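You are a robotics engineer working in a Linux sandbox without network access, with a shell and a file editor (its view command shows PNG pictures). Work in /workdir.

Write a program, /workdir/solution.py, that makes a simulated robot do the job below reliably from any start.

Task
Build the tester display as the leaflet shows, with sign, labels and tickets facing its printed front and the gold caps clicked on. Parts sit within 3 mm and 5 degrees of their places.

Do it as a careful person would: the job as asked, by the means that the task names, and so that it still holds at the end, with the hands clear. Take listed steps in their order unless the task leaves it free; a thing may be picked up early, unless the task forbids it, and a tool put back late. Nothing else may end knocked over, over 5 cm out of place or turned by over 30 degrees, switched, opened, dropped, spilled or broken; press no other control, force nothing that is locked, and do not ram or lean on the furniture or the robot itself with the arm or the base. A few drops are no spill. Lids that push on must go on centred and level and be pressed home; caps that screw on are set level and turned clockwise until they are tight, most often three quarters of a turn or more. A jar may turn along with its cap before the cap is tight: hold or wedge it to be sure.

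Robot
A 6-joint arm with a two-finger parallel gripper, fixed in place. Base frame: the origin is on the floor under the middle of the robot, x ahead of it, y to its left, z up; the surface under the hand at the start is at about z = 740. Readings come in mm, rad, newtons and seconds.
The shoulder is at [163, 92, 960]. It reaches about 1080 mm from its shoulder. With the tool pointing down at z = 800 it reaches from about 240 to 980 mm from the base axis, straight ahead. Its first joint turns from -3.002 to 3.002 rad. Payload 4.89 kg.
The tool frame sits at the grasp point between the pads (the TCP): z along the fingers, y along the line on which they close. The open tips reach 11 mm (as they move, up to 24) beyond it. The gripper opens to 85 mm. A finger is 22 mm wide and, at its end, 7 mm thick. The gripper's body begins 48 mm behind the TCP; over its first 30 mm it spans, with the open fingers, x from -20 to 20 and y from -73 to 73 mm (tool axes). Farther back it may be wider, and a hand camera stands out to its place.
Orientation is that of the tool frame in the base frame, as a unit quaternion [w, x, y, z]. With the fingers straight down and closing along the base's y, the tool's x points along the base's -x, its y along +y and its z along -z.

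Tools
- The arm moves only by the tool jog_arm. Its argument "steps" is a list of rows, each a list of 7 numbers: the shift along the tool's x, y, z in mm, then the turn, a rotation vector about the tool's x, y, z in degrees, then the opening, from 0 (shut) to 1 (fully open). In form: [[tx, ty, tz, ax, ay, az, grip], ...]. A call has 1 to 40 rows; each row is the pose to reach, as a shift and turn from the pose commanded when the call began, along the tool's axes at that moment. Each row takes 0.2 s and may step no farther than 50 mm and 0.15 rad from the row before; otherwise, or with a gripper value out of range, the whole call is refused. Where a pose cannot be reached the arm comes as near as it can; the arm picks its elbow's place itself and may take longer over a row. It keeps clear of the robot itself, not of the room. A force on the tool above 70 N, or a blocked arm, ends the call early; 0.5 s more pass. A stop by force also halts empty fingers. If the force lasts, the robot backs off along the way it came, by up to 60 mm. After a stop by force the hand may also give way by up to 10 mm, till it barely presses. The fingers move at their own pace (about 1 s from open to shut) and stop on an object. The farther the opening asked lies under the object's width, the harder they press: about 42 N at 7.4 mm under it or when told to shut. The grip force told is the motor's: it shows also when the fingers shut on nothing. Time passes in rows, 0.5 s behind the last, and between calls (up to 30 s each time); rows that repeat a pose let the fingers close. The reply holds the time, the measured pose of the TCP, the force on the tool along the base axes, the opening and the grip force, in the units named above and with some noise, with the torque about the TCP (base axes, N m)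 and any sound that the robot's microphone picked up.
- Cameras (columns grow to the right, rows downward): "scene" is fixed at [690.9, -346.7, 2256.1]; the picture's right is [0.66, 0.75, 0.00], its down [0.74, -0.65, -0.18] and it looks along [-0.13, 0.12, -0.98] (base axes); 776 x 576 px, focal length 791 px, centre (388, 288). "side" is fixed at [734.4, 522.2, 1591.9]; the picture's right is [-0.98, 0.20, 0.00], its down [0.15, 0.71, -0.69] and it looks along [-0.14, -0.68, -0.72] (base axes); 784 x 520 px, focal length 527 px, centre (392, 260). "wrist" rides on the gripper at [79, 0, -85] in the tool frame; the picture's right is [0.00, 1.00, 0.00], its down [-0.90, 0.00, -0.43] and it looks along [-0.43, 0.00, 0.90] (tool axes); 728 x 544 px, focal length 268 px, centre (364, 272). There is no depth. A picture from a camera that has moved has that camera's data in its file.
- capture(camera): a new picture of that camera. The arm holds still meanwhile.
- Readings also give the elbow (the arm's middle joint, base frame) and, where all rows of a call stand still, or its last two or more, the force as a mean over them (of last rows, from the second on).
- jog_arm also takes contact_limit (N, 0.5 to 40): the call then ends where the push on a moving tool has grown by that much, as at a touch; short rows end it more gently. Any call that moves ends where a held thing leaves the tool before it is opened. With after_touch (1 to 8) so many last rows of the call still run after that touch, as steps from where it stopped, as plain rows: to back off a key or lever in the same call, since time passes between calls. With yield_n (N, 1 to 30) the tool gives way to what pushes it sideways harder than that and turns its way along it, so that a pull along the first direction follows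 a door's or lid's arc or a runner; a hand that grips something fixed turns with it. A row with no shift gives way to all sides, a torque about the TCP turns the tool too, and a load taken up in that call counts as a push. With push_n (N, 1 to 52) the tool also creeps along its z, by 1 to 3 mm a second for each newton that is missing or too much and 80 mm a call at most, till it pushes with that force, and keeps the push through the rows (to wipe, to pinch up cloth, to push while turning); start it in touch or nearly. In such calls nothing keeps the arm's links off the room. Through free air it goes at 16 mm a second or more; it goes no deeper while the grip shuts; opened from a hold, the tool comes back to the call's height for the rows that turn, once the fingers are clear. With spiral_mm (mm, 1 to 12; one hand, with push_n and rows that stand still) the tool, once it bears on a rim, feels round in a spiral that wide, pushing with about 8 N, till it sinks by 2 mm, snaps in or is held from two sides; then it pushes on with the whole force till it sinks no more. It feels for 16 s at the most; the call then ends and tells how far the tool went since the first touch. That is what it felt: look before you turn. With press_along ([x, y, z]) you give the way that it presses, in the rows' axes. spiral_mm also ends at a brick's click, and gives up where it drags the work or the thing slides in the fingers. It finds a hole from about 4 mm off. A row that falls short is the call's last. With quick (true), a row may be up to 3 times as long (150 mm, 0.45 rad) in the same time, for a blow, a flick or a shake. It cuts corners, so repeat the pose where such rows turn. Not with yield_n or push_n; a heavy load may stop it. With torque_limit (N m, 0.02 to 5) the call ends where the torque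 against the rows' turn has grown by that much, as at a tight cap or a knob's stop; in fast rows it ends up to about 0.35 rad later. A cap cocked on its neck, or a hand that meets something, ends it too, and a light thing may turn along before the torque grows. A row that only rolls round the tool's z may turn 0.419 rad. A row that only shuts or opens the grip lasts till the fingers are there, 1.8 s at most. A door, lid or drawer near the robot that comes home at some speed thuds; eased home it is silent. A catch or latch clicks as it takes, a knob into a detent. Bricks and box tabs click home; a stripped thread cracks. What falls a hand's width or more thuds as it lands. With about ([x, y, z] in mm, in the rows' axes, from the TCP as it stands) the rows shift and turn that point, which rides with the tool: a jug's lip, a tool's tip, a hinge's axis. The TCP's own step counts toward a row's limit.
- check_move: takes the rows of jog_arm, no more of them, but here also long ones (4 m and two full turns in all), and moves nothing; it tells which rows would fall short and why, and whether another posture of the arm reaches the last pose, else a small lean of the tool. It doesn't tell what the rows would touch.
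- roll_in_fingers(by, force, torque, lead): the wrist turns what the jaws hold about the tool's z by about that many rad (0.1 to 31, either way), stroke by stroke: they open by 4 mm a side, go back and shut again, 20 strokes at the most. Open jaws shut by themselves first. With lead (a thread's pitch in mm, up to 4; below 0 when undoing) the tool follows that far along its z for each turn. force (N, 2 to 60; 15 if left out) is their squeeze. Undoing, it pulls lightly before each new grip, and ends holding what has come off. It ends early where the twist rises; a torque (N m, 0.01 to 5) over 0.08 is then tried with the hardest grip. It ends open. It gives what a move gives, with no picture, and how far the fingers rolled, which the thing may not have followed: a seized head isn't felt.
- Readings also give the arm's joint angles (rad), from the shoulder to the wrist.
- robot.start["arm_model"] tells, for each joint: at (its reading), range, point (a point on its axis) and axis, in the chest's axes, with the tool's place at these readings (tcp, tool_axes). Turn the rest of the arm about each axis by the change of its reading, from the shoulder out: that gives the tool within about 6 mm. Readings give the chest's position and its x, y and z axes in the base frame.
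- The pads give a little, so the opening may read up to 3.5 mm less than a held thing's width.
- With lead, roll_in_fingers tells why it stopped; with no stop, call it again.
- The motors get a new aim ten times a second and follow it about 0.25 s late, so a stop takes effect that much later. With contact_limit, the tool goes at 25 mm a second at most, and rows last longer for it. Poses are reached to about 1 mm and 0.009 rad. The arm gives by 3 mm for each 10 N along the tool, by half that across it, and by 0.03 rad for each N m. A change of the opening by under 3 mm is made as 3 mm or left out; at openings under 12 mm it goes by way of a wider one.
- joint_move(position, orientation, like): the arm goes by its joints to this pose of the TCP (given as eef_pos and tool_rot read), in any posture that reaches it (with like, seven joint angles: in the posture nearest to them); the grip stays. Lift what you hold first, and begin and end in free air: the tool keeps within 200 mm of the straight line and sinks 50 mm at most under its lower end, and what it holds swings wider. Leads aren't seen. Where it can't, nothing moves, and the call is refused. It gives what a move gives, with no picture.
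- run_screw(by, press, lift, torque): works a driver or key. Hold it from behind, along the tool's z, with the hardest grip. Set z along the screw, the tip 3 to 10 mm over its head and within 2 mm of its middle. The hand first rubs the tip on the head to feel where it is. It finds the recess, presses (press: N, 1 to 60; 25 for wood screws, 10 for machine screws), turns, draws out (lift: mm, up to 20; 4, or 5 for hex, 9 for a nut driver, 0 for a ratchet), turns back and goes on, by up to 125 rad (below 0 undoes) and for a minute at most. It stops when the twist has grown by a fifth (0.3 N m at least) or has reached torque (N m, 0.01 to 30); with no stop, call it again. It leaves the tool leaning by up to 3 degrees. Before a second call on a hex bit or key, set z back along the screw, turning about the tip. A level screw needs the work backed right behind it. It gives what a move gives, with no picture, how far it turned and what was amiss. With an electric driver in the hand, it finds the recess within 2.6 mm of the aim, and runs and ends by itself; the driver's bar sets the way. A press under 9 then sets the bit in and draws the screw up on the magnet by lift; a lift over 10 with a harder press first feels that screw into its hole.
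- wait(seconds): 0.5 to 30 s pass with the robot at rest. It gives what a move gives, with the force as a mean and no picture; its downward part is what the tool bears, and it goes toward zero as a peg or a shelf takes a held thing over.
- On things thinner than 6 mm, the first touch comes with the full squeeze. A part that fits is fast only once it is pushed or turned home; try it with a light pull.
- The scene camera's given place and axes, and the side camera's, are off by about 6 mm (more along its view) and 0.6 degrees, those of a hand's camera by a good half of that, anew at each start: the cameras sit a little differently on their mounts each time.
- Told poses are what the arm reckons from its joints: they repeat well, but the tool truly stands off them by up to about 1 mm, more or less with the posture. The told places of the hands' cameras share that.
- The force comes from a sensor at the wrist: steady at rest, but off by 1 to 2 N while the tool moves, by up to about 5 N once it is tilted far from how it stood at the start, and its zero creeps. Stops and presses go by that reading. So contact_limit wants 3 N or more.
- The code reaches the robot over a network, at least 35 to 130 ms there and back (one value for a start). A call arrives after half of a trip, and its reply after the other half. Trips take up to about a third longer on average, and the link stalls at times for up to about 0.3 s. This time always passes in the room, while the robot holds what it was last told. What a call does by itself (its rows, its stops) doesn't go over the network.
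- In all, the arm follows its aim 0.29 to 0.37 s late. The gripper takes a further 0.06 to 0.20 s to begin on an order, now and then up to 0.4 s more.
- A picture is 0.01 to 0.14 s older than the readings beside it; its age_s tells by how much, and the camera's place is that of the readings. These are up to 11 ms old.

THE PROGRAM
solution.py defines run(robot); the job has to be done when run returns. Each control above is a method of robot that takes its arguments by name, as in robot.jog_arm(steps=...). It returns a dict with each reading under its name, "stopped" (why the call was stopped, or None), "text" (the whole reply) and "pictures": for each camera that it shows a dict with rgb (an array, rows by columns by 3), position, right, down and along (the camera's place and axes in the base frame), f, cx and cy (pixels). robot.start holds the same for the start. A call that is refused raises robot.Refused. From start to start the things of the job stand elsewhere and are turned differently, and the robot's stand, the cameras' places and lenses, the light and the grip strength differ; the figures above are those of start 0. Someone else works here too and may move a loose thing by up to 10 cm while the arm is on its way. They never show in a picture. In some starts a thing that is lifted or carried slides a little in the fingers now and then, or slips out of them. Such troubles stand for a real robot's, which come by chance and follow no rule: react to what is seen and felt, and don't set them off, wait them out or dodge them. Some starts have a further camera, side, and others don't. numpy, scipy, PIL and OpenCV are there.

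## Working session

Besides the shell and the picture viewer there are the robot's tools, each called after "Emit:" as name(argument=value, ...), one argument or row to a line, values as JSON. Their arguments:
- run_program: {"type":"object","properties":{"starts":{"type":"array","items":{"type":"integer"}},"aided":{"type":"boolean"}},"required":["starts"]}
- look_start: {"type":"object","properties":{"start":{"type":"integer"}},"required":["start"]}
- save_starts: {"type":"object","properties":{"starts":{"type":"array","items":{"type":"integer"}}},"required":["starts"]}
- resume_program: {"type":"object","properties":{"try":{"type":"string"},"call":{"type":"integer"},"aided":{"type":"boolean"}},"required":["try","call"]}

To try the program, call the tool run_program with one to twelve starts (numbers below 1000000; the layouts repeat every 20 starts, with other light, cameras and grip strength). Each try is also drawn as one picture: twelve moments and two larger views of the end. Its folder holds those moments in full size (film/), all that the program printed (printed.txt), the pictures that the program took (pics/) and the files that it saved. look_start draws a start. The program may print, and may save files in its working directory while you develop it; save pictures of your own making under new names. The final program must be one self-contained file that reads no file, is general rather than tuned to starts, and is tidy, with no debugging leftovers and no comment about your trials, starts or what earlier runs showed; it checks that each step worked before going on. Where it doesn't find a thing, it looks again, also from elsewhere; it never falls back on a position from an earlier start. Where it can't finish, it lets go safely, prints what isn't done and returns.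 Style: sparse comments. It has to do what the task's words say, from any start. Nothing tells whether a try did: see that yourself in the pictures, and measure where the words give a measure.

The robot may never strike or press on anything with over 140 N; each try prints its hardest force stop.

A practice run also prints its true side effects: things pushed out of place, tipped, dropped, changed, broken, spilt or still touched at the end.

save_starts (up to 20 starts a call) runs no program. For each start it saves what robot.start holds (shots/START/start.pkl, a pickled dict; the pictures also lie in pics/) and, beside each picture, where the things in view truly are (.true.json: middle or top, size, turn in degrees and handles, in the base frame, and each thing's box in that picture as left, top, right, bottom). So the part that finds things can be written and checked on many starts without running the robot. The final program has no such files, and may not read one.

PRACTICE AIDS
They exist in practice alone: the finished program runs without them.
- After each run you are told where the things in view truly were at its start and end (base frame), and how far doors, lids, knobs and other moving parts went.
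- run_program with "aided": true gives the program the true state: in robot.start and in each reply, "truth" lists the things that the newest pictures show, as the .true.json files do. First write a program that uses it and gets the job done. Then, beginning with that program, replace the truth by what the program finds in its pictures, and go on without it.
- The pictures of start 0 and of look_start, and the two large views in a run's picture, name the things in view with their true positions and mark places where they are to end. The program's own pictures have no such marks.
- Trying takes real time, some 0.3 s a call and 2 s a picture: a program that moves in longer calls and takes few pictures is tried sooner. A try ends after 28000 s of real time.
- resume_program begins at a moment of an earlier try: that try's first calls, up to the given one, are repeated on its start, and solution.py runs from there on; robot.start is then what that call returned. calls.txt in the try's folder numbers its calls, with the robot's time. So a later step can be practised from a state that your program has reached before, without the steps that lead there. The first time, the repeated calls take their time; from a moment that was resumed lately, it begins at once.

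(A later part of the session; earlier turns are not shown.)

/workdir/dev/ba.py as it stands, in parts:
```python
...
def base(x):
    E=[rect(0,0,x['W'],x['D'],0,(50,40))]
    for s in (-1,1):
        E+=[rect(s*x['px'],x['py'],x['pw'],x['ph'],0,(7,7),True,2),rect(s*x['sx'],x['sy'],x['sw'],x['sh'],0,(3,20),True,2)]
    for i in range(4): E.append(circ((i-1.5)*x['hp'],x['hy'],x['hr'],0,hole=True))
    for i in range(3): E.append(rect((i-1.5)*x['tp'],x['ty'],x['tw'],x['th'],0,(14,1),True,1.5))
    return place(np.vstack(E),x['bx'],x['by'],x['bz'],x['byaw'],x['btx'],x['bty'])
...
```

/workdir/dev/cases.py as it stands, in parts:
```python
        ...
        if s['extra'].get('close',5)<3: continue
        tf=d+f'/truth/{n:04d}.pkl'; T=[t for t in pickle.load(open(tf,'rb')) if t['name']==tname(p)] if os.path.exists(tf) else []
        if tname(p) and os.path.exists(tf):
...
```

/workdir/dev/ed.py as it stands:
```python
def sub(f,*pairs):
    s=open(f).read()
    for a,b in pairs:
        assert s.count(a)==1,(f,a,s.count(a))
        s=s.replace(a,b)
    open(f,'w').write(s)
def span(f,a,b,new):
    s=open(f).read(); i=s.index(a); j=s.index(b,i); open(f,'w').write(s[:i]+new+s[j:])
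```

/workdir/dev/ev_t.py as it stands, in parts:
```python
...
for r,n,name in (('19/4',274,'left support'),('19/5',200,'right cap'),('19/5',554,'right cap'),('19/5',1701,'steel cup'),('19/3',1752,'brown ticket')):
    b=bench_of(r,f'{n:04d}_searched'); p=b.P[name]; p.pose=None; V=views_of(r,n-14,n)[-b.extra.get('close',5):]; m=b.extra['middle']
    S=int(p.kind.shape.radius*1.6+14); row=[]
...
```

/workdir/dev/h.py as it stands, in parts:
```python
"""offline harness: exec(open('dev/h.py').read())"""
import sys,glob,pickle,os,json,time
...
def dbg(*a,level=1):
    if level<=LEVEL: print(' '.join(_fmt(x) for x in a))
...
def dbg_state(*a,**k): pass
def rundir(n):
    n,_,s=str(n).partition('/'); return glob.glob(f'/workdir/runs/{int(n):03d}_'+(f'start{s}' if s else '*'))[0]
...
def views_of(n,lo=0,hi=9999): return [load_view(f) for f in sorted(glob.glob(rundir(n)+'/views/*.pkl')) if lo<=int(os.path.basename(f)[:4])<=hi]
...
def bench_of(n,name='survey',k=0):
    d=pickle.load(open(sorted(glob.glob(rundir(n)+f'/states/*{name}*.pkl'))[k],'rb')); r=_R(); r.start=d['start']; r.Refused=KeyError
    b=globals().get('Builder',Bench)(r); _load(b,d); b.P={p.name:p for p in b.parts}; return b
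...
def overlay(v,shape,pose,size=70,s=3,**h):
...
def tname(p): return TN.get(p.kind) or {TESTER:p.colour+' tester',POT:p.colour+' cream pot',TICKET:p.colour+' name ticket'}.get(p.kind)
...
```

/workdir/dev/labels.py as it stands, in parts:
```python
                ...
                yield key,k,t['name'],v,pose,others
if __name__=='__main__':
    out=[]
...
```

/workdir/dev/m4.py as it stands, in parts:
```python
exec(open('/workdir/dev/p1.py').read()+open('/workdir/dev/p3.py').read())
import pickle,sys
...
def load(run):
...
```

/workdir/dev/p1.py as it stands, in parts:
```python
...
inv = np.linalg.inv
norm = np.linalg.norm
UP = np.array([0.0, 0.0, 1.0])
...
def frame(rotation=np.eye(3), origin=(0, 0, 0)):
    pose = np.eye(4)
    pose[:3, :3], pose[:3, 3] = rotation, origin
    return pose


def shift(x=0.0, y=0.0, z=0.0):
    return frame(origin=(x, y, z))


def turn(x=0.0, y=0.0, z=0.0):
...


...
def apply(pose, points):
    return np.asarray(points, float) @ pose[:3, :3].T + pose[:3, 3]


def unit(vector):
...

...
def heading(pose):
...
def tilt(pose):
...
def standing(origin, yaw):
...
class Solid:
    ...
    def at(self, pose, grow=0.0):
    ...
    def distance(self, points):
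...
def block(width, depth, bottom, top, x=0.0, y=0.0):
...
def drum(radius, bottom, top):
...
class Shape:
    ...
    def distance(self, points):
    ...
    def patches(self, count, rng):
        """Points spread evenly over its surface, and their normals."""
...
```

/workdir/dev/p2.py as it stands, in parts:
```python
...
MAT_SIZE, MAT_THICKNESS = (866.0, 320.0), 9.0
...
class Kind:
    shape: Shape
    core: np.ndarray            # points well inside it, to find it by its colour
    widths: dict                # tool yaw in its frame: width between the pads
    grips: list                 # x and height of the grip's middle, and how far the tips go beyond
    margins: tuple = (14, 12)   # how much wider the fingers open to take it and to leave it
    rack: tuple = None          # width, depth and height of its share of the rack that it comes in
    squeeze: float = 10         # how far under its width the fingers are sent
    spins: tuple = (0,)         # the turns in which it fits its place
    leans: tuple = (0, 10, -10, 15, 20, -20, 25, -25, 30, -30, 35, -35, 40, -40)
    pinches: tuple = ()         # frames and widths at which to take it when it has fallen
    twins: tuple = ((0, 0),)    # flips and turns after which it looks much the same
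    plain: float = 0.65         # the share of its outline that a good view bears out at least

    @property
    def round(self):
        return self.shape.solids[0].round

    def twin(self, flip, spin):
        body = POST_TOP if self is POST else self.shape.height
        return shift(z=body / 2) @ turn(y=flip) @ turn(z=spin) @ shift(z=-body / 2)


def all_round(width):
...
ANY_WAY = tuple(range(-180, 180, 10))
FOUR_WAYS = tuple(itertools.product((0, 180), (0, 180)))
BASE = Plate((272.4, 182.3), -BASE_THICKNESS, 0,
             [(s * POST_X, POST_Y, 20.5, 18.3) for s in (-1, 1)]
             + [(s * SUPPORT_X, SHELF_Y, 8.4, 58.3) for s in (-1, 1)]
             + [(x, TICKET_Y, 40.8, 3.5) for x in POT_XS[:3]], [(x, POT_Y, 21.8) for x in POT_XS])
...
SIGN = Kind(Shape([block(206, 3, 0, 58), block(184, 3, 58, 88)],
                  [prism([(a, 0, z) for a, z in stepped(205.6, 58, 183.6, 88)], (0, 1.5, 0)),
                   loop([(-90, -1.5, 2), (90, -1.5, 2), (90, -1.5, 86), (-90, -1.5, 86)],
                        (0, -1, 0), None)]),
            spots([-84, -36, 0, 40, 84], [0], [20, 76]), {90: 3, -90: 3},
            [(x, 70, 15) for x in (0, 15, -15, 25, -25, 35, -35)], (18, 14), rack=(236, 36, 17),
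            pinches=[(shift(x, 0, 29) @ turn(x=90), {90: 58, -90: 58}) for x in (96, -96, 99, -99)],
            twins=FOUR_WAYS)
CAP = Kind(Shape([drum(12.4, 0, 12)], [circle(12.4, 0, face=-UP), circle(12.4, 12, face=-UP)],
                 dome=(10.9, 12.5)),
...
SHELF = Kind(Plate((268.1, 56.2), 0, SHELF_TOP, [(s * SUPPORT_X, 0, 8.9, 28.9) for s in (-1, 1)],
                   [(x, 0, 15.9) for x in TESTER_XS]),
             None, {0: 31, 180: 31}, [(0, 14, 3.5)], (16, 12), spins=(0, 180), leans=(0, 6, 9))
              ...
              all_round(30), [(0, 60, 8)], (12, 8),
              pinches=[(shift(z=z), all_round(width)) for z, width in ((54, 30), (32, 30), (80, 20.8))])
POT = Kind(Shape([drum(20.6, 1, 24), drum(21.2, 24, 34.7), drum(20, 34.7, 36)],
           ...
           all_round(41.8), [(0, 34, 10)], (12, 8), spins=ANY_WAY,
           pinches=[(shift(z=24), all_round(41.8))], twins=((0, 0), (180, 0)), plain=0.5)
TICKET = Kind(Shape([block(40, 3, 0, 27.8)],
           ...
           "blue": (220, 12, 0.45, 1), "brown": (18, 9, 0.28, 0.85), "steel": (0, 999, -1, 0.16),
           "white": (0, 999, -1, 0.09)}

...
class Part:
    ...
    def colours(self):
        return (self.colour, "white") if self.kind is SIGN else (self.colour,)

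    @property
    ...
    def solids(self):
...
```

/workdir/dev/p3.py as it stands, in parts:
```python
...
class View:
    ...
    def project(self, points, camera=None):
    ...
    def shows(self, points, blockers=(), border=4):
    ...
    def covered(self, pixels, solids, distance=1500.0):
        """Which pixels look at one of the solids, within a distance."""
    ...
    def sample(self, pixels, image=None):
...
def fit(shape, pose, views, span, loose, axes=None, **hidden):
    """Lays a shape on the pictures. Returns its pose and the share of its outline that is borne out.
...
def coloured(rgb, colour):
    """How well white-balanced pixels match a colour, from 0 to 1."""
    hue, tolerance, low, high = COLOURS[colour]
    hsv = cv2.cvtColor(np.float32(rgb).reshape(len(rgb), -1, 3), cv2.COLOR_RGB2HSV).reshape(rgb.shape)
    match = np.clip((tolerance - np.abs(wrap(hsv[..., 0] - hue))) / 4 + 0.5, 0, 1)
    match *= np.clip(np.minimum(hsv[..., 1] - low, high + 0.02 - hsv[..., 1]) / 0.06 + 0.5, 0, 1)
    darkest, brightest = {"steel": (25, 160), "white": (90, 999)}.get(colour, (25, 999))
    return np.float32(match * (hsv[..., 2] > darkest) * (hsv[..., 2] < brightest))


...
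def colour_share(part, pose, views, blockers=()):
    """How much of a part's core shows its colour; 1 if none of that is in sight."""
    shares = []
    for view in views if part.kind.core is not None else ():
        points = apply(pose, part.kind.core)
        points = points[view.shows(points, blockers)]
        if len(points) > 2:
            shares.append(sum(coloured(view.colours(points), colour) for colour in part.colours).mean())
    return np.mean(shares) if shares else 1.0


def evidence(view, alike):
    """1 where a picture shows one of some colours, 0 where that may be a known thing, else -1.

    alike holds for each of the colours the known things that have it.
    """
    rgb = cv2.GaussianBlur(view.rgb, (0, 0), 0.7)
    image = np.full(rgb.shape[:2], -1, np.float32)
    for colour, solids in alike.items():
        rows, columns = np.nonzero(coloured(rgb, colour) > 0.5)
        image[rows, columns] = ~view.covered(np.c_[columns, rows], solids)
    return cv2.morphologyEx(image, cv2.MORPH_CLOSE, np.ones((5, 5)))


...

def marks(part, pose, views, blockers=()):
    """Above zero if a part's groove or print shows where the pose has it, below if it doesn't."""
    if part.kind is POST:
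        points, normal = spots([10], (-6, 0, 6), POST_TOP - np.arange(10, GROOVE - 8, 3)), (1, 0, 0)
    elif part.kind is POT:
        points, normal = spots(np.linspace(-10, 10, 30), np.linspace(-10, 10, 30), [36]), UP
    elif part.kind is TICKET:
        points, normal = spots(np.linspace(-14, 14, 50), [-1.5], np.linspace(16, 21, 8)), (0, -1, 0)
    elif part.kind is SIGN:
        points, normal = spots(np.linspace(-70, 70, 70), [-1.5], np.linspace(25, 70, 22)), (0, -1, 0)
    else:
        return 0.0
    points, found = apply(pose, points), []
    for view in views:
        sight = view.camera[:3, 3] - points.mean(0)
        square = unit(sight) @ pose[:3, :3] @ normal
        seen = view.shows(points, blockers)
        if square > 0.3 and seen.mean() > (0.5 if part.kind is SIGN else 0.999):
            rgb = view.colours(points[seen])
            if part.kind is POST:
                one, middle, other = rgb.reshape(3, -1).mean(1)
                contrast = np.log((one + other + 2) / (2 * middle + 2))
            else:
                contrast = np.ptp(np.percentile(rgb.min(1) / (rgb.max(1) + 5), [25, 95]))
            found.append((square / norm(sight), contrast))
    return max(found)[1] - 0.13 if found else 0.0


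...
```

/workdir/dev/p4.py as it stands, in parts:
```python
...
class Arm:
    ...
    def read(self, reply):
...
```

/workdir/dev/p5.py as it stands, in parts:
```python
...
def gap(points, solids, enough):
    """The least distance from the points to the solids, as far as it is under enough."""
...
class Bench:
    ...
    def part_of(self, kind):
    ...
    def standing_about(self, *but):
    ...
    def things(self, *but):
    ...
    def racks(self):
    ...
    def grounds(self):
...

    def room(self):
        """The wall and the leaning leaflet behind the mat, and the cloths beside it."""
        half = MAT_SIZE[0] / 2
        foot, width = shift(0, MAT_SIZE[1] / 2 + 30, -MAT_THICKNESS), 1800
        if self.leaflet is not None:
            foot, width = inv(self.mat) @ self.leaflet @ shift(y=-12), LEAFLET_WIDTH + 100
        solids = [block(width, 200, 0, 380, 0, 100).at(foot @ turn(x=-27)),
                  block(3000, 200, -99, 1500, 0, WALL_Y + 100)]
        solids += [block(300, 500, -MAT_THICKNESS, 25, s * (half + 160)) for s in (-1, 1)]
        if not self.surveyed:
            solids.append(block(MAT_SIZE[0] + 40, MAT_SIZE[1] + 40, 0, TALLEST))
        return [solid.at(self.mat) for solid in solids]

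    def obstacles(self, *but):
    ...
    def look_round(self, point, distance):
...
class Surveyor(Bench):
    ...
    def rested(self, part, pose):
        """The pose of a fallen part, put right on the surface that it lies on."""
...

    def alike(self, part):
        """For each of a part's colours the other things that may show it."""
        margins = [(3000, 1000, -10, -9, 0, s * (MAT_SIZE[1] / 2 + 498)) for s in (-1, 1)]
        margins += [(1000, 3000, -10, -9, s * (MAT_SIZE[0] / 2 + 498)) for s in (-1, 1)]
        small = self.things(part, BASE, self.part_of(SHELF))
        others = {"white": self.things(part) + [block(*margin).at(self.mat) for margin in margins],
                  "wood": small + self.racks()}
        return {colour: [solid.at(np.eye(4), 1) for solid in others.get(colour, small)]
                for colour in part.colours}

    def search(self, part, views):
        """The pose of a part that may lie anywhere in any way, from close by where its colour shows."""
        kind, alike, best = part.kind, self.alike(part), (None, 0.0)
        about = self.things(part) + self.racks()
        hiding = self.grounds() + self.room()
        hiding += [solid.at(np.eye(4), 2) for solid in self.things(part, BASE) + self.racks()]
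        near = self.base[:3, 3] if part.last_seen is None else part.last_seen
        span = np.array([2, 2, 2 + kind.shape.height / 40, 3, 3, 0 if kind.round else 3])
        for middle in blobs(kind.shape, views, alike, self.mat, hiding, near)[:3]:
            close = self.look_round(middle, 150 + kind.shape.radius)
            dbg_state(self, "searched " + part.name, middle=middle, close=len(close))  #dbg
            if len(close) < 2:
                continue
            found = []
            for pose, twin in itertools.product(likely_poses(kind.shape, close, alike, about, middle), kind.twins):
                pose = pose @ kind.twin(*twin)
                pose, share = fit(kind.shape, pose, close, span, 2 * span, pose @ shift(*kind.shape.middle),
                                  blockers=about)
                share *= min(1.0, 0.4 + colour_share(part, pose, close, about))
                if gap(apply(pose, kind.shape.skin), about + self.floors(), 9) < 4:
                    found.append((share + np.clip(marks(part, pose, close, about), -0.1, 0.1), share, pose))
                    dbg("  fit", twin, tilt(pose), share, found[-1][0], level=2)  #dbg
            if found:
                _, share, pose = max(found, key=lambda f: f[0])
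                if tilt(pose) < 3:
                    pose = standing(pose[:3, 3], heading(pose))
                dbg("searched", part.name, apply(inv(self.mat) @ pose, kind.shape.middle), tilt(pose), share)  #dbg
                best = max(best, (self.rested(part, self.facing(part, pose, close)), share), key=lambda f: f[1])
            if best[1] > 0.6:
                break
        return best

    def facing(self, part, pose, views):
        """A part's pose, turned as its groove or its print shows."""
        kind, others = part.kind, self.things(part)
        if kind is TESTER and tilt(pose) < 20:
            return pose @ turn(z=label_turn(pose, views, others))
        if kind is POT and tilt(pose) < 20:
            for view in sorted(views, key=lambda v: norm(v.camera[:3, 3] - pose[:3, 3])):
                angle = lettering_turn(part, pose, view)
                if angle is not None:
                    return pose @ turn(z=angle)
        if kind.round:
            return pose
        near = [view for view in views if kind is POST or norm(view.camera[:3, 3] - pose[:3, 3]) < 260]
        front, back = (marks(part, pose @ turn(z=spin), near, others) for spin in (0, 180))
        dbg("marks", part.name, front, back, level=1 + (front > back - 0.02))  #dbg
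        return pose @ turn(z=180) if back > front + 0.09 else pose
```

View /tmp/a.png

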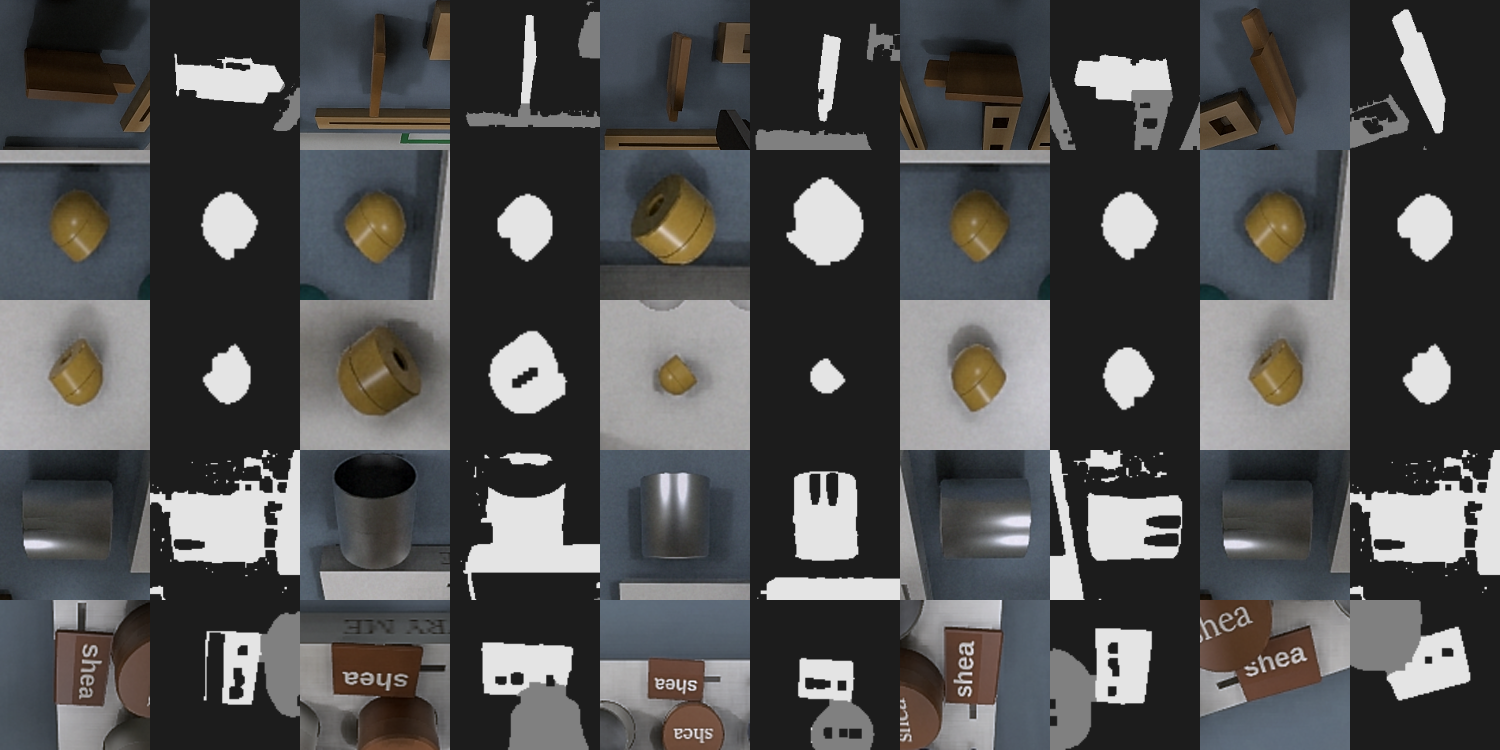

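```bash
cd /workdir; mkdir -p dev/old3 && cp dev/p[1-6].py dev/old3/; cat > /tmp/e.py <<'EOF'
exec(open('/workdir/dev/ed.py').read())
P2,P3,P5='/workdir/dev/p2.py','/workdir/dev/p3.py','/workdir/dev/p5.py'
sub(P2,("""    plain: float = 0.65 ""","""    prints: tuple = ()          # other colours than its own, and the solids within which it has them
    plain: float = 0.65 """),
("""for x in (96, -96, 99, -99)],
            twins=FOUR_WAYS)""","""for x in (96, -96, 99, -99)],
            twins=FOUR_WAYS, prints=[("white", block(220, 9, -9, 99)), ("sign", block(180, 2.5, 2, 86, y=-2)),
                                     ("gold", drum(21, 0.7, 4).at(shift(-61, 0, 44) @ turn(x=90)))])"""),
("""for z, width in ((54, 30), (32, 30), (80, 20.8))])""","""for z, width in ((54, 30), (32, 30), (80, 20.8))],
              prints=[("white", block(24, 12, 17, 57, y=-14))])"""),
("""all_round(41.8))], twins=((0, 0), (180, 0)), plain=0.5)""","""all_round(41.8))], twins=((0, 0), (180, 0)), plain=0.5,
           prints=[("dark", drum(19, 44, 47))])"""),
(""""white": (0, 999, -1, 0.09)}""",""""white": (0, 999, -1, 0.09), "dark": (0, 999, -1, 1)}
BRIGHTNESS = {"steel": (25, 160), "white": (90, 999), "dark": (-1, 35)}"""),
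("""        return (self.colour, "white") if self.kind is SIGN else (self.colour,)
""","""        return list(dict.fromkeys([self.colour] + [colour for colour, _ in self.kind.prints]))
"""))
sub(P3,("""{"steel": (25, 160), "white": (90, 999)}.get(colour, (25, 999))""","BRIGHTNESS.get(colour, (25, 999))"),
("""            shares.append(sum(coloured(view.colours(points), colour) for colour in part.colours).mean())
""","""            colours = part.colours[:2 if part.kind is SIGN else 1]
            shares.append(sum(coloured(view.colours(points), colour) for colour in colours).mean())
"""))
span(P3,"def evidence(view, alike):","def marks(",'''def evidence(view, colour, alike):
    """1 where a picture shows a colour, 0 where that may be one of the alike things or it is dark, else -1."""
    rgb = cv2.GaussianBlur(view.rgb, (0, 0), 0.7)
    image = coloured(rgb, "dark") - 1
    rows, columns = np.nonzero(coloured(rgb, colour) > 0.5)
    image[rows, columns] = ~view.covered(np.c_[columns, rows], alike + view.blockers)
    return cv2.morphologyEx(image, cv2.MORPH_CLOSE, np.ones((5, 5)))


def edge_field(view):
    """The direction of a picture's edges as cosine and sine of twice their angle, shorter where they are faint."""
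    rgb = cv2.GaussianBlur(np.sqrt(view.rgb + 5), (0, 0), 0.7)
    dy, dx = np.gradient(rgb, axis=(0, 1))
    field = cv2.GaussianBlur(np.dstack([(dy ** 2 - dx ** 2).sum(2), -2 * (dx * dy).sum(2)]), (0, 0), 0.8)
    return cv2.GaussianBlur(field / (norm(field, axis=2, keepdims=True) + 0.15), (0, 0), 1.0)


def blobs(shape, views, images, mat, hiding, floors, near):
    """The places just over the floors where the images show a colour from all sides, the likeliest first."""
    steps = np.arange(-520.0, 520, 5), np.arange(-220.0, 380, 5), np.arange(-7.0, 130, 5)
    grid = apply(mat, np.stack(np.meshgrid(*steps, indexing="ij"), -1))
    shown = np.array([view.sample(view.project(grid), image) for view, image in zip(views, images)])
    likely = (shown > 0.5).sum(0) > 1
    if not likely.any():
        return []
    heights = np.min([solid.distance(grid[likely]) for solid in floors], axis=0)
    share, shown = np.zeros(likely.shape, np.float32), shown[:, likely]
    seen = np.array([view.shows(grid[likely], hiding) for view in views]) * np.abs(shown)
    share[likely] = (seen * (shown > 0)).sum(0) / (seen.sum(0) + 0.4) * (heights < min(shape.height, 33))
    labels, _ = label(maximum_filter(share, 3) > 0.68)
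    labels, weights, points = labels[share > 0.68], share[share > 0.68] ** 3, grid[share > 0.68]
    found = []
    for number in np.unique(labels):
        inside = labels == number
        middle = np.average(points[inside], axis=0, weights=weights[inside])
        size = min(weights[inside].sum() / shape.radius, 1.5)
        found.append((size / (1 + norm((middle - near)[:2]) / 150), middle))
    dbg("blobs", [(worth, apply(inv(mat), middle).round()) for worth, middle in sorted(found, key=lambda blob: -blob[0])[:4]])  #dbg
    return [middle for _, middle in sorted(found, key=lambda blob: -blob[0])]


class Likeness:
    """Scores many poses of a part at once, by the colours and edges that some views show around a point."""

    def __init__(self, part, views, alike, things, around):
        self.shape, self.views, self.around = part.kind.shape, views, around
        self.rng = np.random.default_rng(0)
        points, self.normals = self.shape.patches(150, self.rng)
        self.paint = np.zeros(len(points), int)
        for colour, solid in part.kind.prints:
            self.paint[solid.distance(points) < 0] = part.colours.index(colour)
        edges = self.rng.permutation(self.shape.edges)[:70]
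        self.points, self.edges = points - self.shape.middle, edges - np.r_[self.shape.middle, np.zeros(9)]
        self.images, self.fields = [], []
        for view in views:
            pixels = np.indices(view.rgb.shape[:2])[::-1, 2::4, 2::4]
            hidden = view.covered(pixels.reshape(2, -1).T, things + view.blockers,
                                  norm(view.camera[:3, 3] - around) - 0.3 * self.shape.radius)
            hidden = cv2.resize(np.float32(hidden).reshape(pixels.shape[1:]), view.rgb.shape[1::-1])[..., None]
            hidden[[0, -1]] = hidden[:, [0, -1]] = 1
            image = np.dstack([evidence(view, colour, alike[colour]) for colour in part.colours])
            image = cv2.GaussianBlur(image, (0, 0), 1.2).reshape(image.shape)
            self.images.append(image * (1 - hidden * (image < 0)))
            self.images[-1][[0, -1]] = self.images[-1][:, [0, -1]] = 0
            self.fields.append(edge_field(view) * (1 - hidden))

    def colours(self, turns, places):
        """About the share of its silhouette that lies on its colours, less the share that lies on others."""
        world, total = self.points @ turns.swapaxes(1, 2) + places[:, None], 0
        for view, image in zip(self.views, self.images):
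            square = np.maximum(unit(view.camera[:3, 3] - self.around) @ turns @ self.normals.T, 0)
            total += (square * view.sample(view.project(world), image)[:, np.arange(len(self.paint)), self.paint]).mean(1)
        return 4 * total / len(self.views)

    def outline(self, turns, places):
        world, total = self.edges[:, :3] @ turns.swapaxes(1, 2) + places[:, None], 0
        further = world + self.edges[:, 3:6] @ turns.swapaxes(1, 2)
        for view, field in zip(self.views, self.fields):
            sight = unit(view.camera[:3, 3] - self.around) @ turns
            facing = np.maximum(sight @ self.edges[:, 6:9].T, sight @ self.edges[:, 9:].T) > 0
            pixels = view.project(world)
            dx, dy = np.moveaxis(unit(view.project(further) - pixels), 2, 0)
            cosine, sine = np.moveaxis(view.sample(pixels, field), 2, 0)
            total += (facing * (cosine * (dx ** 2 - dy ** 2) + 2 * sine * dx * dy)).mean(1)
        return total / len(self.views)

    def both(self, turns, places):
        return self.colours(turns, places) + self.outline(turns, places)

    def climb(self, score, turns, places, sizes, tipping=1.0, tries=10):
        """Improves poses by random changes of shrinking sizes. Returns them with their scores, the best first."""
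        for size in sizes:
            change = self.rng.normal(0, size, (len(turns), tries, 6)) * (np.arange(tries) > 0)[:, None]
            change[..., :2] *= np.reshape(tipping, (-1, 1, 1))
            change = change.reshape(-1, 6)
            turns = Rotation.from_rotvec(0.45 * change[:, :3]).as_matrix() @ turns.repeat(tries, 0)
            places = places.repeat(tries, 0) + (3 + 0.2 * self.shape.radius) * change[:, 3:]
            scores = score(turns, places).reshape(-1, tries)
            best = tries * np.arange(len(scores)) + scores.argmax(1)
            turns, places, scores = turns[best], places[best], scores.max(1)
        order = np.argsort(-scores)
        return turns[order], places[order], scores[order]

    def likely_poses(self, twins, count=240):
        """Unlike poses that suit the views, the best first. Half of those tried begin level."""
        turns = Rotation.random(count, random_state=self.rng).as_matrix()
        level = Rotation.from_rotvec(self.rng.uniform(-np.pi, np.pi, (count // 2, 1)) * UP)
        turns[::2] = (level * Rotation.create_group("O")[np.arange(count // 2) % 24]).as_matrix()
        places = self.around + self.rng.normal(0, 0.25 * self.shape.radius, (count, 3))
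        turns, places, _ = self.climb(self.colours, turns, places, np.geomspace(1, 0.1, 14), np.arange(count) % 2)
        poses = [frame(t, p) @ shift(*-self.shape.middle) @ twin @ shift(*self.shape.middle)
                 for t, p in zip(turns[:count // 2], places) for twin in twins[self.rng.permutation(len(twins))[:2]]]
        turns, places = np.array(poses)[:, :3, :3], np.array(poses)[:, :3, 3]
        turns, places, _ = self.climb(self.both, turns, places, np.geomspace(0.4, 0.08, 7))
        turns, places, scores = self.climb(self.both, turns[:50], places[:50], np.geomspace(0.15, 0.01, 14))
        poses = []
        for pose, score in zip(map(frame, turns, places), scores):
            if score > max(0.75 * scores[0], 0.1) and len(poses) < 3 and all(
                    self.shape.distance(apply(inv(other) @ pose, self.points)).max() > 2 + self.shape.radius / 30
                    for other in poses):
                poses.append(pose @ shift(*-self.shape.middle))
                dbg("  likely", score, self.colours(pose[None, :3, :3], pose[None, :3, 3]), tilt(pose), pose[:3, 3], level=2)  #dbg
        return poses


''')
span(P5,"    def alike(self, part):","    def facing(",'''    def alike(self, part):
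        """For each of a part's colours the other things that may show it."""
        table = [(3000, 1000, -10, -9, 0, s * (MAT_SIZE[1] / 2 + 498)) for s in (-1, 1)]
        table += [(1000, 3000, -10, -9, s * (MAT_SIZE[0] / 2 + 498)) for s in (-1, 1)]
        small = self.things(part, BASE, self.part_of(SHELF))
        others = {"white": self.things(part) + [block(*piece).at(self.mat) for piece in table],
                  "wood": small + self.racks(), "gold": small + self.room()}
        return {colour: [solid.at(np.eye(4), 1) for solid in others.get(colour, small)]
                for colour in part.colours}

    def scrutinise(self, part, views, around):
        """The pose of a part that lies in any way around a point, and how well close views bear it out."""
        kind, about, best = part.kind, self.things(part) + self.racks(), (0.0, None, 0.0)
        likeness = Likeness(part, views, self.alike(part), about, around)
        twins = np.array([kind.twin(*twin) for twin in kind.twins])
        span = np.array([1.5, 1.5, 1.5 + kind.shape.height / 40, 2, 2, 0 if kind.round else 2])
        for pose, twin in itertools.product(likeness.likely_poses(twins), twins):
            pose = pose @ twin
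            pose, share = fit(kind.shape, pose, views, span, 2 * span, pose @ shift(*kind.shape.middle),
                              blockers=about)
            skin = apply(pose, kind.shape.skin)
            colours = likeness.colours(pose[None, :3, :3], apply(pose, [kind.shape.middle]))[0]
            worth = share + colours / 2 + np.clip(marks(part, pose, views, about), -0.1, 0.1)
            dbg("  fit", tilt(pose), share, colours, worth, gap(skin, about + self.floors(), 9), level=2)  #dbg
            if -6 < gap(skin, about + self.floors(), 9) < 4 and worth > best[0]:
                best = worth, pose, share * min(1.0, 0.5 + 1.5 * colours)
        _, pose, share = best
        if pose is None:
            return None, 0.0
        if tilt(pose) < 3:
            pose = standing(pose[:3, 3], heading(pose))
        dbg("searched", part.name, apply(inv(self.mat) @ pose, kind.shape.middle), tilt(pose), share)  #dbg
        return self.rested(part, self.facing(part, pose, views)), share

    def search(self, part, views):
        """The pose of a part that may lie anywhere, from close by where its colour shows."""
        alike, best = self.alike(part), (None, 0.0)
        hiding = self.grounds() + self.room()
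        hiding += [solid.at(np.eye(4), 2) for solid in self.things(part, BASE) + self.racks()]
        floors = self.grounds() + self.racks() + [s for p in self.standing_about() if p.kind is SHELF for s in p.solids()]
        near = self.base[:3, 3] if part.last_seen is None else part.last_seen
        images = [np.max([evidence(view, colour, alike[colour]) for colour in part.colours[:2]], axis=0)
                  for view in views]
        for middle in blobs(part.kind.shape, views, images, self.mat, hiding, floors, near)[:3]:
            close = self.look_round(middle, 150 + part.kind.shape.radius)
            dbg_state(self, "searched " + part.name, middle=middle, close=len(close))  #dbg
            if len(close) > 1:
                best = max(best, self.scrutinise(part, close, middle), key=lambda found: found[1])
            if best[1] > 0.6:
                break
        return best

''')
EOF
python3 /tmp/e.py; cat > dev/find_t.py <<'EOF'
"""find_t.py [set|r:n ...] : replay close searches"""
exec(open('dev/h.py').read())
LEVEL=int(os.environ.get('L',0)); rows=[]
SETS=json.load(open('dev/sets.json'))
args=[c for a in sys.argv[1:] for c in SETS.get(a,a).split()]
def one(arg):
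    r,n=arg.split(':'); n=int(n); f=glob.glob(rundir(r)+f'/states/{n:04d}_searched*')[0]; name=os.path.basename(f)[14:-4].replace('_',' ')
    b=bench_of(r,f'{n:04d}_searched'); p=b.P[name]; p.pose=None
    close=views_of(r,n-14,n)[-b.extra.get('close',5):]; m=b.extra['middle'].copy()
    if p.kind is SIGN and r.startswith('19'): m[2]=min(m[2],b.mat[2,3]+35)
    t=time.time(); pose,sh=b.scrutinise(p,close,m); out=f'{arg} {name} {len(close)}v {time.time()-t:.0f}s share {sh:.2f}'
    if pose is None: return out,None
    tf=rundir(r)+f'/truth/{n:04d}.pkl'; out+=f' tilt {tilt(pose):.0f}'
    T=[t for t in pickle.load(open(tf,'rb')) if t['name']==tname(p)] if os.path.exists(tf) else []
    if T:
        mid=apply(pose,(0,0,p.kind.shape.height/2)); t=min(T,key=lambda t:norm(mid-t['centre'])); out+=f" true {t['tilt']} err {(mid-t['centre']).round(1)}"
    else: out+=f' at {apply(inv(b.mat)@pose,p.kind.shape.middle).round()}'
    ims=[]
    for v in close[:int(os.environ.get('NV',2))]:
        S=int(min(200,p.kind.shape.radius*1.35*268/norm(v.camera[:3,3]-m)+6)); ims.append(cv2.resize(overlay(v,p.kind.shape,pose,S,max(1,110//S)),(190,190),interpolation=cv2.INTER_AREA))
    im=np.hstack(ims); cv2.putText(im,arg,(3,14),0,.5,(255,255,0),1)
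    return out,im
if __name__=='__main__':
    import multiprocessing as mp
    res=mp.Pool(2).map(one,args,1) if len(args)>1 and not LEVEL else map(one,args)
    for out,im in res:
        print(out)
        if im is not None: rows.append(im)
    C=max(1,8//int(os.environ.get('NV',2)))
    if rows:
        rows+=[rows[0]*0]*(-len(rows)%C); cv2.imwrite('/tmp/a.png',np.vstack([np.hstack(rows[i:i+C]) for i in range(0,len(rows),C)])[...,::-1])
EOF
cat > dev/sets.json <<'EOF'
{"true":"18/0:71 18/21:395 18/7:232 18/7:605 19/1:69 19/1:156 19/1:1408 19/1:1627 19/1:1811 19/2:120 19/3:117 19/3:300 19/3:641 19/3:1752 19/3:1815 19/4:118 19/4:274 19/5:200 19/5:554 19/5:840 19/5:1701 19/6:115 19/6:147 19/5:230",
"false":"19/1:618 19/1:673 19/1:837 19/5:282 19/5:390 19/5:1419 19/5:1430 19/5:1491 19/5:1500 19/5:1803 19/5:1850 19/4:88"}
EOF
export OMP_NUM_THREADS=1 OPENBLAS_NUM_THREADS=1; time python3 dev/find_t.py true
```

```text
18/0:71 left post 5v 10s share 0.81 tilt 94 true 94 err [-0.7 -0.2 -0.6]
18/21:395 right cap 5v 3s share 0.73 tilt 89 at [-214. -101.   12.]
18/7:232 right support 5v 4s share 0.84 tilt 90 true 90 err [1.3 0.  0. ]
18/7:605 green ticket 5v 6s share 0.90 tilt 90 true 90 err [0.5 0.1 0.8]
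19/1:69 left post 5v 11s share 0.87 tilt 82 true 82 err [1.  1.3 0.3]
19/1:156 sign 5v 12s share 0.80 tilt 109 true 108 err [1.  1.3 0.6]
19/1:1408 right support 5v 4s share 0.69 tilt 80 true 80 err [-0.2  1.4 -0.6]
19/1:1627 green pot 5v 4s share 0.84 tilt 0 true 0 err [ 0.8  0.8 -0.2]
19/1:1811 green ticket 5v 6s share 0.95 tilt 90 true 90 err [1.1 0.6 0.3]
19/2:120 sign 5v 14s share 0.78 tilt 110 true 108 err [0.3 1.7 0.8]
19/3:117 sign 5v 13s share 0.86 tilt 89 true 90 err [ 0.2 -0.1  0.7]
19/3:300 sign 5v 15s share 0.00
19/3:641 pink tester 4v 6s share 0.46 tilt 81 true 90 err [ 1.4  1.2 -2. ]
19/3:1752 brown ticket 5v 6s share 0.97 tilt 90 true 90 err [-0.6  0.5  0.8]
19/3:1815 brown ticket 5v 6s share 0.80 tilt 11 true 12 err [ 0.4 -0.1 -0.3]
19/4:118 right post 5v 12s share 0.90 tilt 94 true 94 err [ 0.6  0.6 -0.1]
19/4:274 left support 5v 5s share 0.80 tilt 90 true 90 err [-0.5  1.   0.1]
19/5:200 right cap 3v 2s share 0.58 tilt 164 at [160.  89.   8.]
19/5:554 right cap 4v 3s share 0.00
19/5:840 right cap 5v 3s share 0.00
19/5:1701 steel cup 4v 8s share 0.86 tilt 91 at [ 95. -65.  21.]
19/6:115 sign 5v 12s share 0.83 tilt 90 true 90 err [ 0.6 -0.3  0.8]
19/6:147 sign 5v 12s share 0.81 tilt 91 true 90 err [ 0.5 -0.5  1.3]
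19/5:230 right cap 4v 3s share 0.52 tilt 173 at [161.  37.   6.]
real	1m33.645s
user	2m53.147s
sys	0m6.100s
```

View /tmp/a.png

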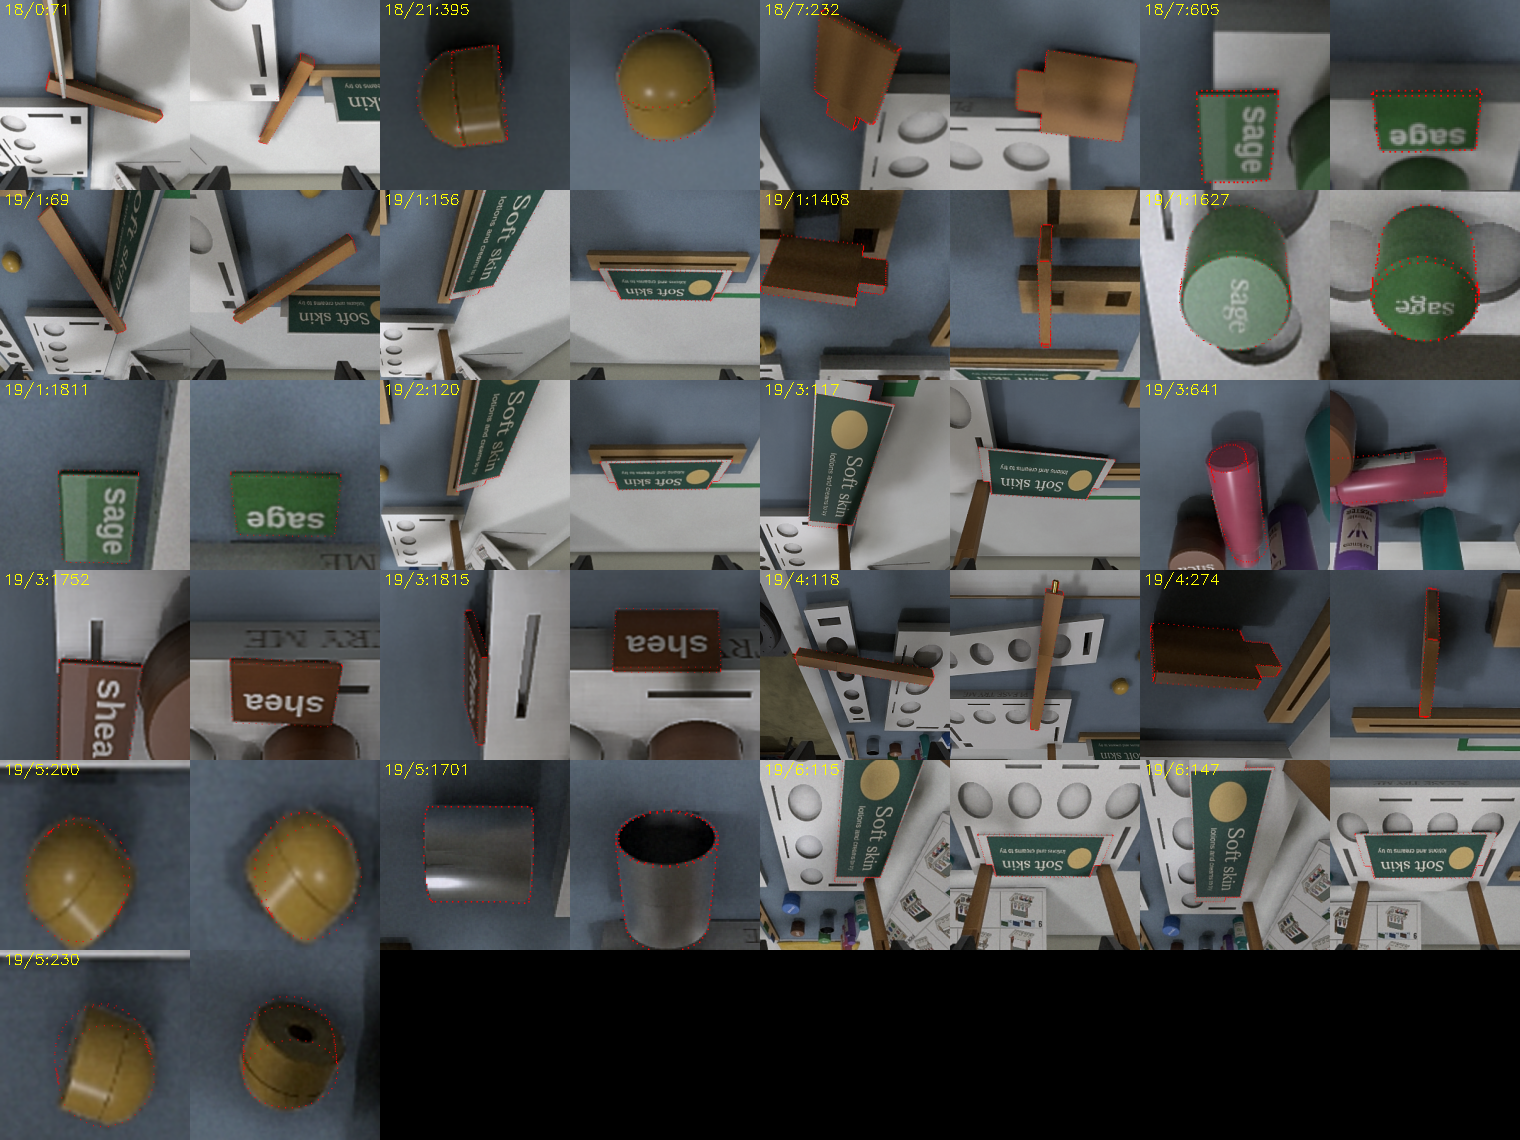

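```bash
cd /workdir; cat > /tmp/e.py <<'EOF'
exec(open('/workdir/dev/ed.py').read())
P2,P3,P5='/workdir/dev/p2.py','/workdir/dev/p3.py','/workdir/dev/p5.py'
sub(P2,("""              prints=[("white", block(24, 12, 17, 57, y=-14))])""","""              twins=END_FOR_END, prints=[("white", block(24, 12, 17, 57, y=-14))])"""),
("FOUR_WAYS = tuple","END_FOR_END = ((0, 0), (180, 0))\nFOUR_WAYS = tuple"),
("           twins=((0, 0), (180, 0)), plain=0.5)","           twins=END_FOR_END, plain=0.5)"),
("twins=((0, 0), (180, 0)), plain=0.5,","twins=END_FOR_END, plain=0.5,"))
sub(P5,('"gold": small + self.room()}','"gold": small + self.cloths()}'),
("""    def room(self):
        \"\"\"The wall and the leaning leaflet behind the mat, and the cloths beside it.\"\"\"
        half = MAT_SIZE[0] / 2
""","""    def cloths(self):
        return [block(300, 500, -MAT_THICKNESS, 25, s * (MAT_SIZE[0] / 2 + 160)).at(self.mat) for s in (-1, 1)]

    def room(self):
        \"\"\"The wall and the leaning leaflet behind the mat, and the cloths beside it.\"\"\"
"""),
("""        solids += [block(300, 500, -MAT_THICKNESS, 25, s * (half + 160)) for s in (-1, 1)]
""",""),
("        return [solid.at(self.mat) for solid in solids]\n","        return [solid.at(self.mat) for solid in solids] + self.cloths()\n"))
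EOF
python3 /tmp/e.py; export OMP_NUM_THREADS=1 OPENBLAS_NUM_THREADS=1; L=2 NV=4 python3 dev/find_t.py 19/5:200 19/5:230 19/5:554 19/5:840 19/3:641 19/3:300 | cut -c1-150 | head -70
```

```text
  likely 1.17 [0.62] 158.02 [ 553.58 -557.06  757.86]
  likely 1.16 [0.66] 151.44 [ 554.06 -556.86  757.48]
  likely 1.15 [0.65] 165.14 [ 552.12 -557.38  758.15]
  fit 157.72 0.59 0.58 0.89 -4.46
  fit 150.98 0.59 0.62 0.90 -4.45
  fit 163.94 0.58 0.65 0.91 -4.48
searched right cap [159.7   88.92   7.66] 163.94 0.58
19/5:200 right cap 3v 2s share 0.58 tilt 164 at [160.  89.   8.]
  likely 1.02 [0.57] 175.47 [ 515.37 -521.67  756.06]
  likely 1.00 [0.55] 172.32 [ 515.39 -522.12  756.05]
  likely 0.94 [0.55] 147.68 [ 517.29 -522.92  756.65]
  fit 173.08 0.52 0.54 0.79 -4.50
  fit 172.59 0.53 0.51 0.78 -4.26
  fit 146.24 0.44 0.54 0.71 -4.21
searched right cap [161.15  37.1    6.35] 173.08 0.52
19/5:230 right cap 4v 3s share 0.52 tilt 173 at [161.  37.   6.]
  likely 1.05 [0.53] 163.22 [ 655.11 -457.01  782.91]
  likely 1.04 [0.51] 154.81 [ 657.12 -458.35  781.98]
  likely 1.03 [0.5] 177.50 [ 656.53 -456.59  782.07]
  fit 163.89 0.56 0.48 0.80 -8.21
  fit 158.54 0.65 0.48 0.89 -6.44
  fit 177.85 0.57 0.48 0.81 -7.01
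19/5:554 right cap 4v 2s share 0.00
  likely 1.22 [0.62] 167.13 [ 700.73 -464.26  780.43]
  likely 1.18 [0.59] 170.65 [ 699.18 -464.21  781.76]
  likely 1.17 [0.59] 176.58 [ 699.52 -464.23  782.72]
  fit 161.27 0.65 0.61 0.95 -10.00
  fit 166.24 0.56 0.60 0.86 -8.82
  fit 177.37 0.55 0.57 0.84 -6.30
19/5:840 right cap 5v 3s share 0.00
  likely 1.10 [0.84] 79.94 [ 451.93 -509.56  760.05]
  likely 1.10 [0.84] 89.18 [ 450.99 -511.91  763.14]
  likely 1.09 [0.83] 78.14 [ 453.19 -509.71  758.  ]
  fit 79.42 0.42 0.81 0.82 -4.32
  fit 94.84 0.64 0.83 1.05 -4.45
  fit 89.78 0.77 0.83 1.18 -0.97
  fit 91.99 0.43 0.74 0.80 -1.35
  fit 79.54 0.37 0.83 0.79 -4.48
  fit 98.43 0.57 0.74 0.94 -4.47
searched pink tester [248.43  85.72  14.93] 89.78 0.77
19/3:641 pink tester 4v 6s share 0.77 tilt 90 true 90 err [0.  0.3 0.3]
  likely 0.17 [0.08] 46.84 [ 834.46 -400.    778.34]
  likely 0.15 [0.08] 44.74 [ 807.5  -475.74  744.72]
  likely 0.14 [0.05] 50.41 [ 851.98 -431.13  765.79]
  fit 47.04 0.13 0.06 0.27 -44.09
  fit 47.57 0.14 -0.30 -0.01 -44.96
  fit 132.89 0.15 0.05 0.27 -44.88
  fit 132.87 0.14 -0.27 -0.00 -44.79
  fit 43.86 0.11 0.07 0.05 -43.90
  fit 43.44 0.12 -0.20 0.02 -44.97
  fit 136.73 0.11 0.04 0.03 -44.91
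  fit 135.49 0.14 -0.18 0.05 -44.97
  fit 49.96 0.16 0.04 0.22 -45.00
  fit 49.60 0.16 -0.31 0.01 -44.90
  fit 130.33 0.14 0.05 0.27 -44.97
  fit 130.41 0.12 -0.31 -0.04 -44.90
19/3:300 sign 5v 14s share 0.00
```

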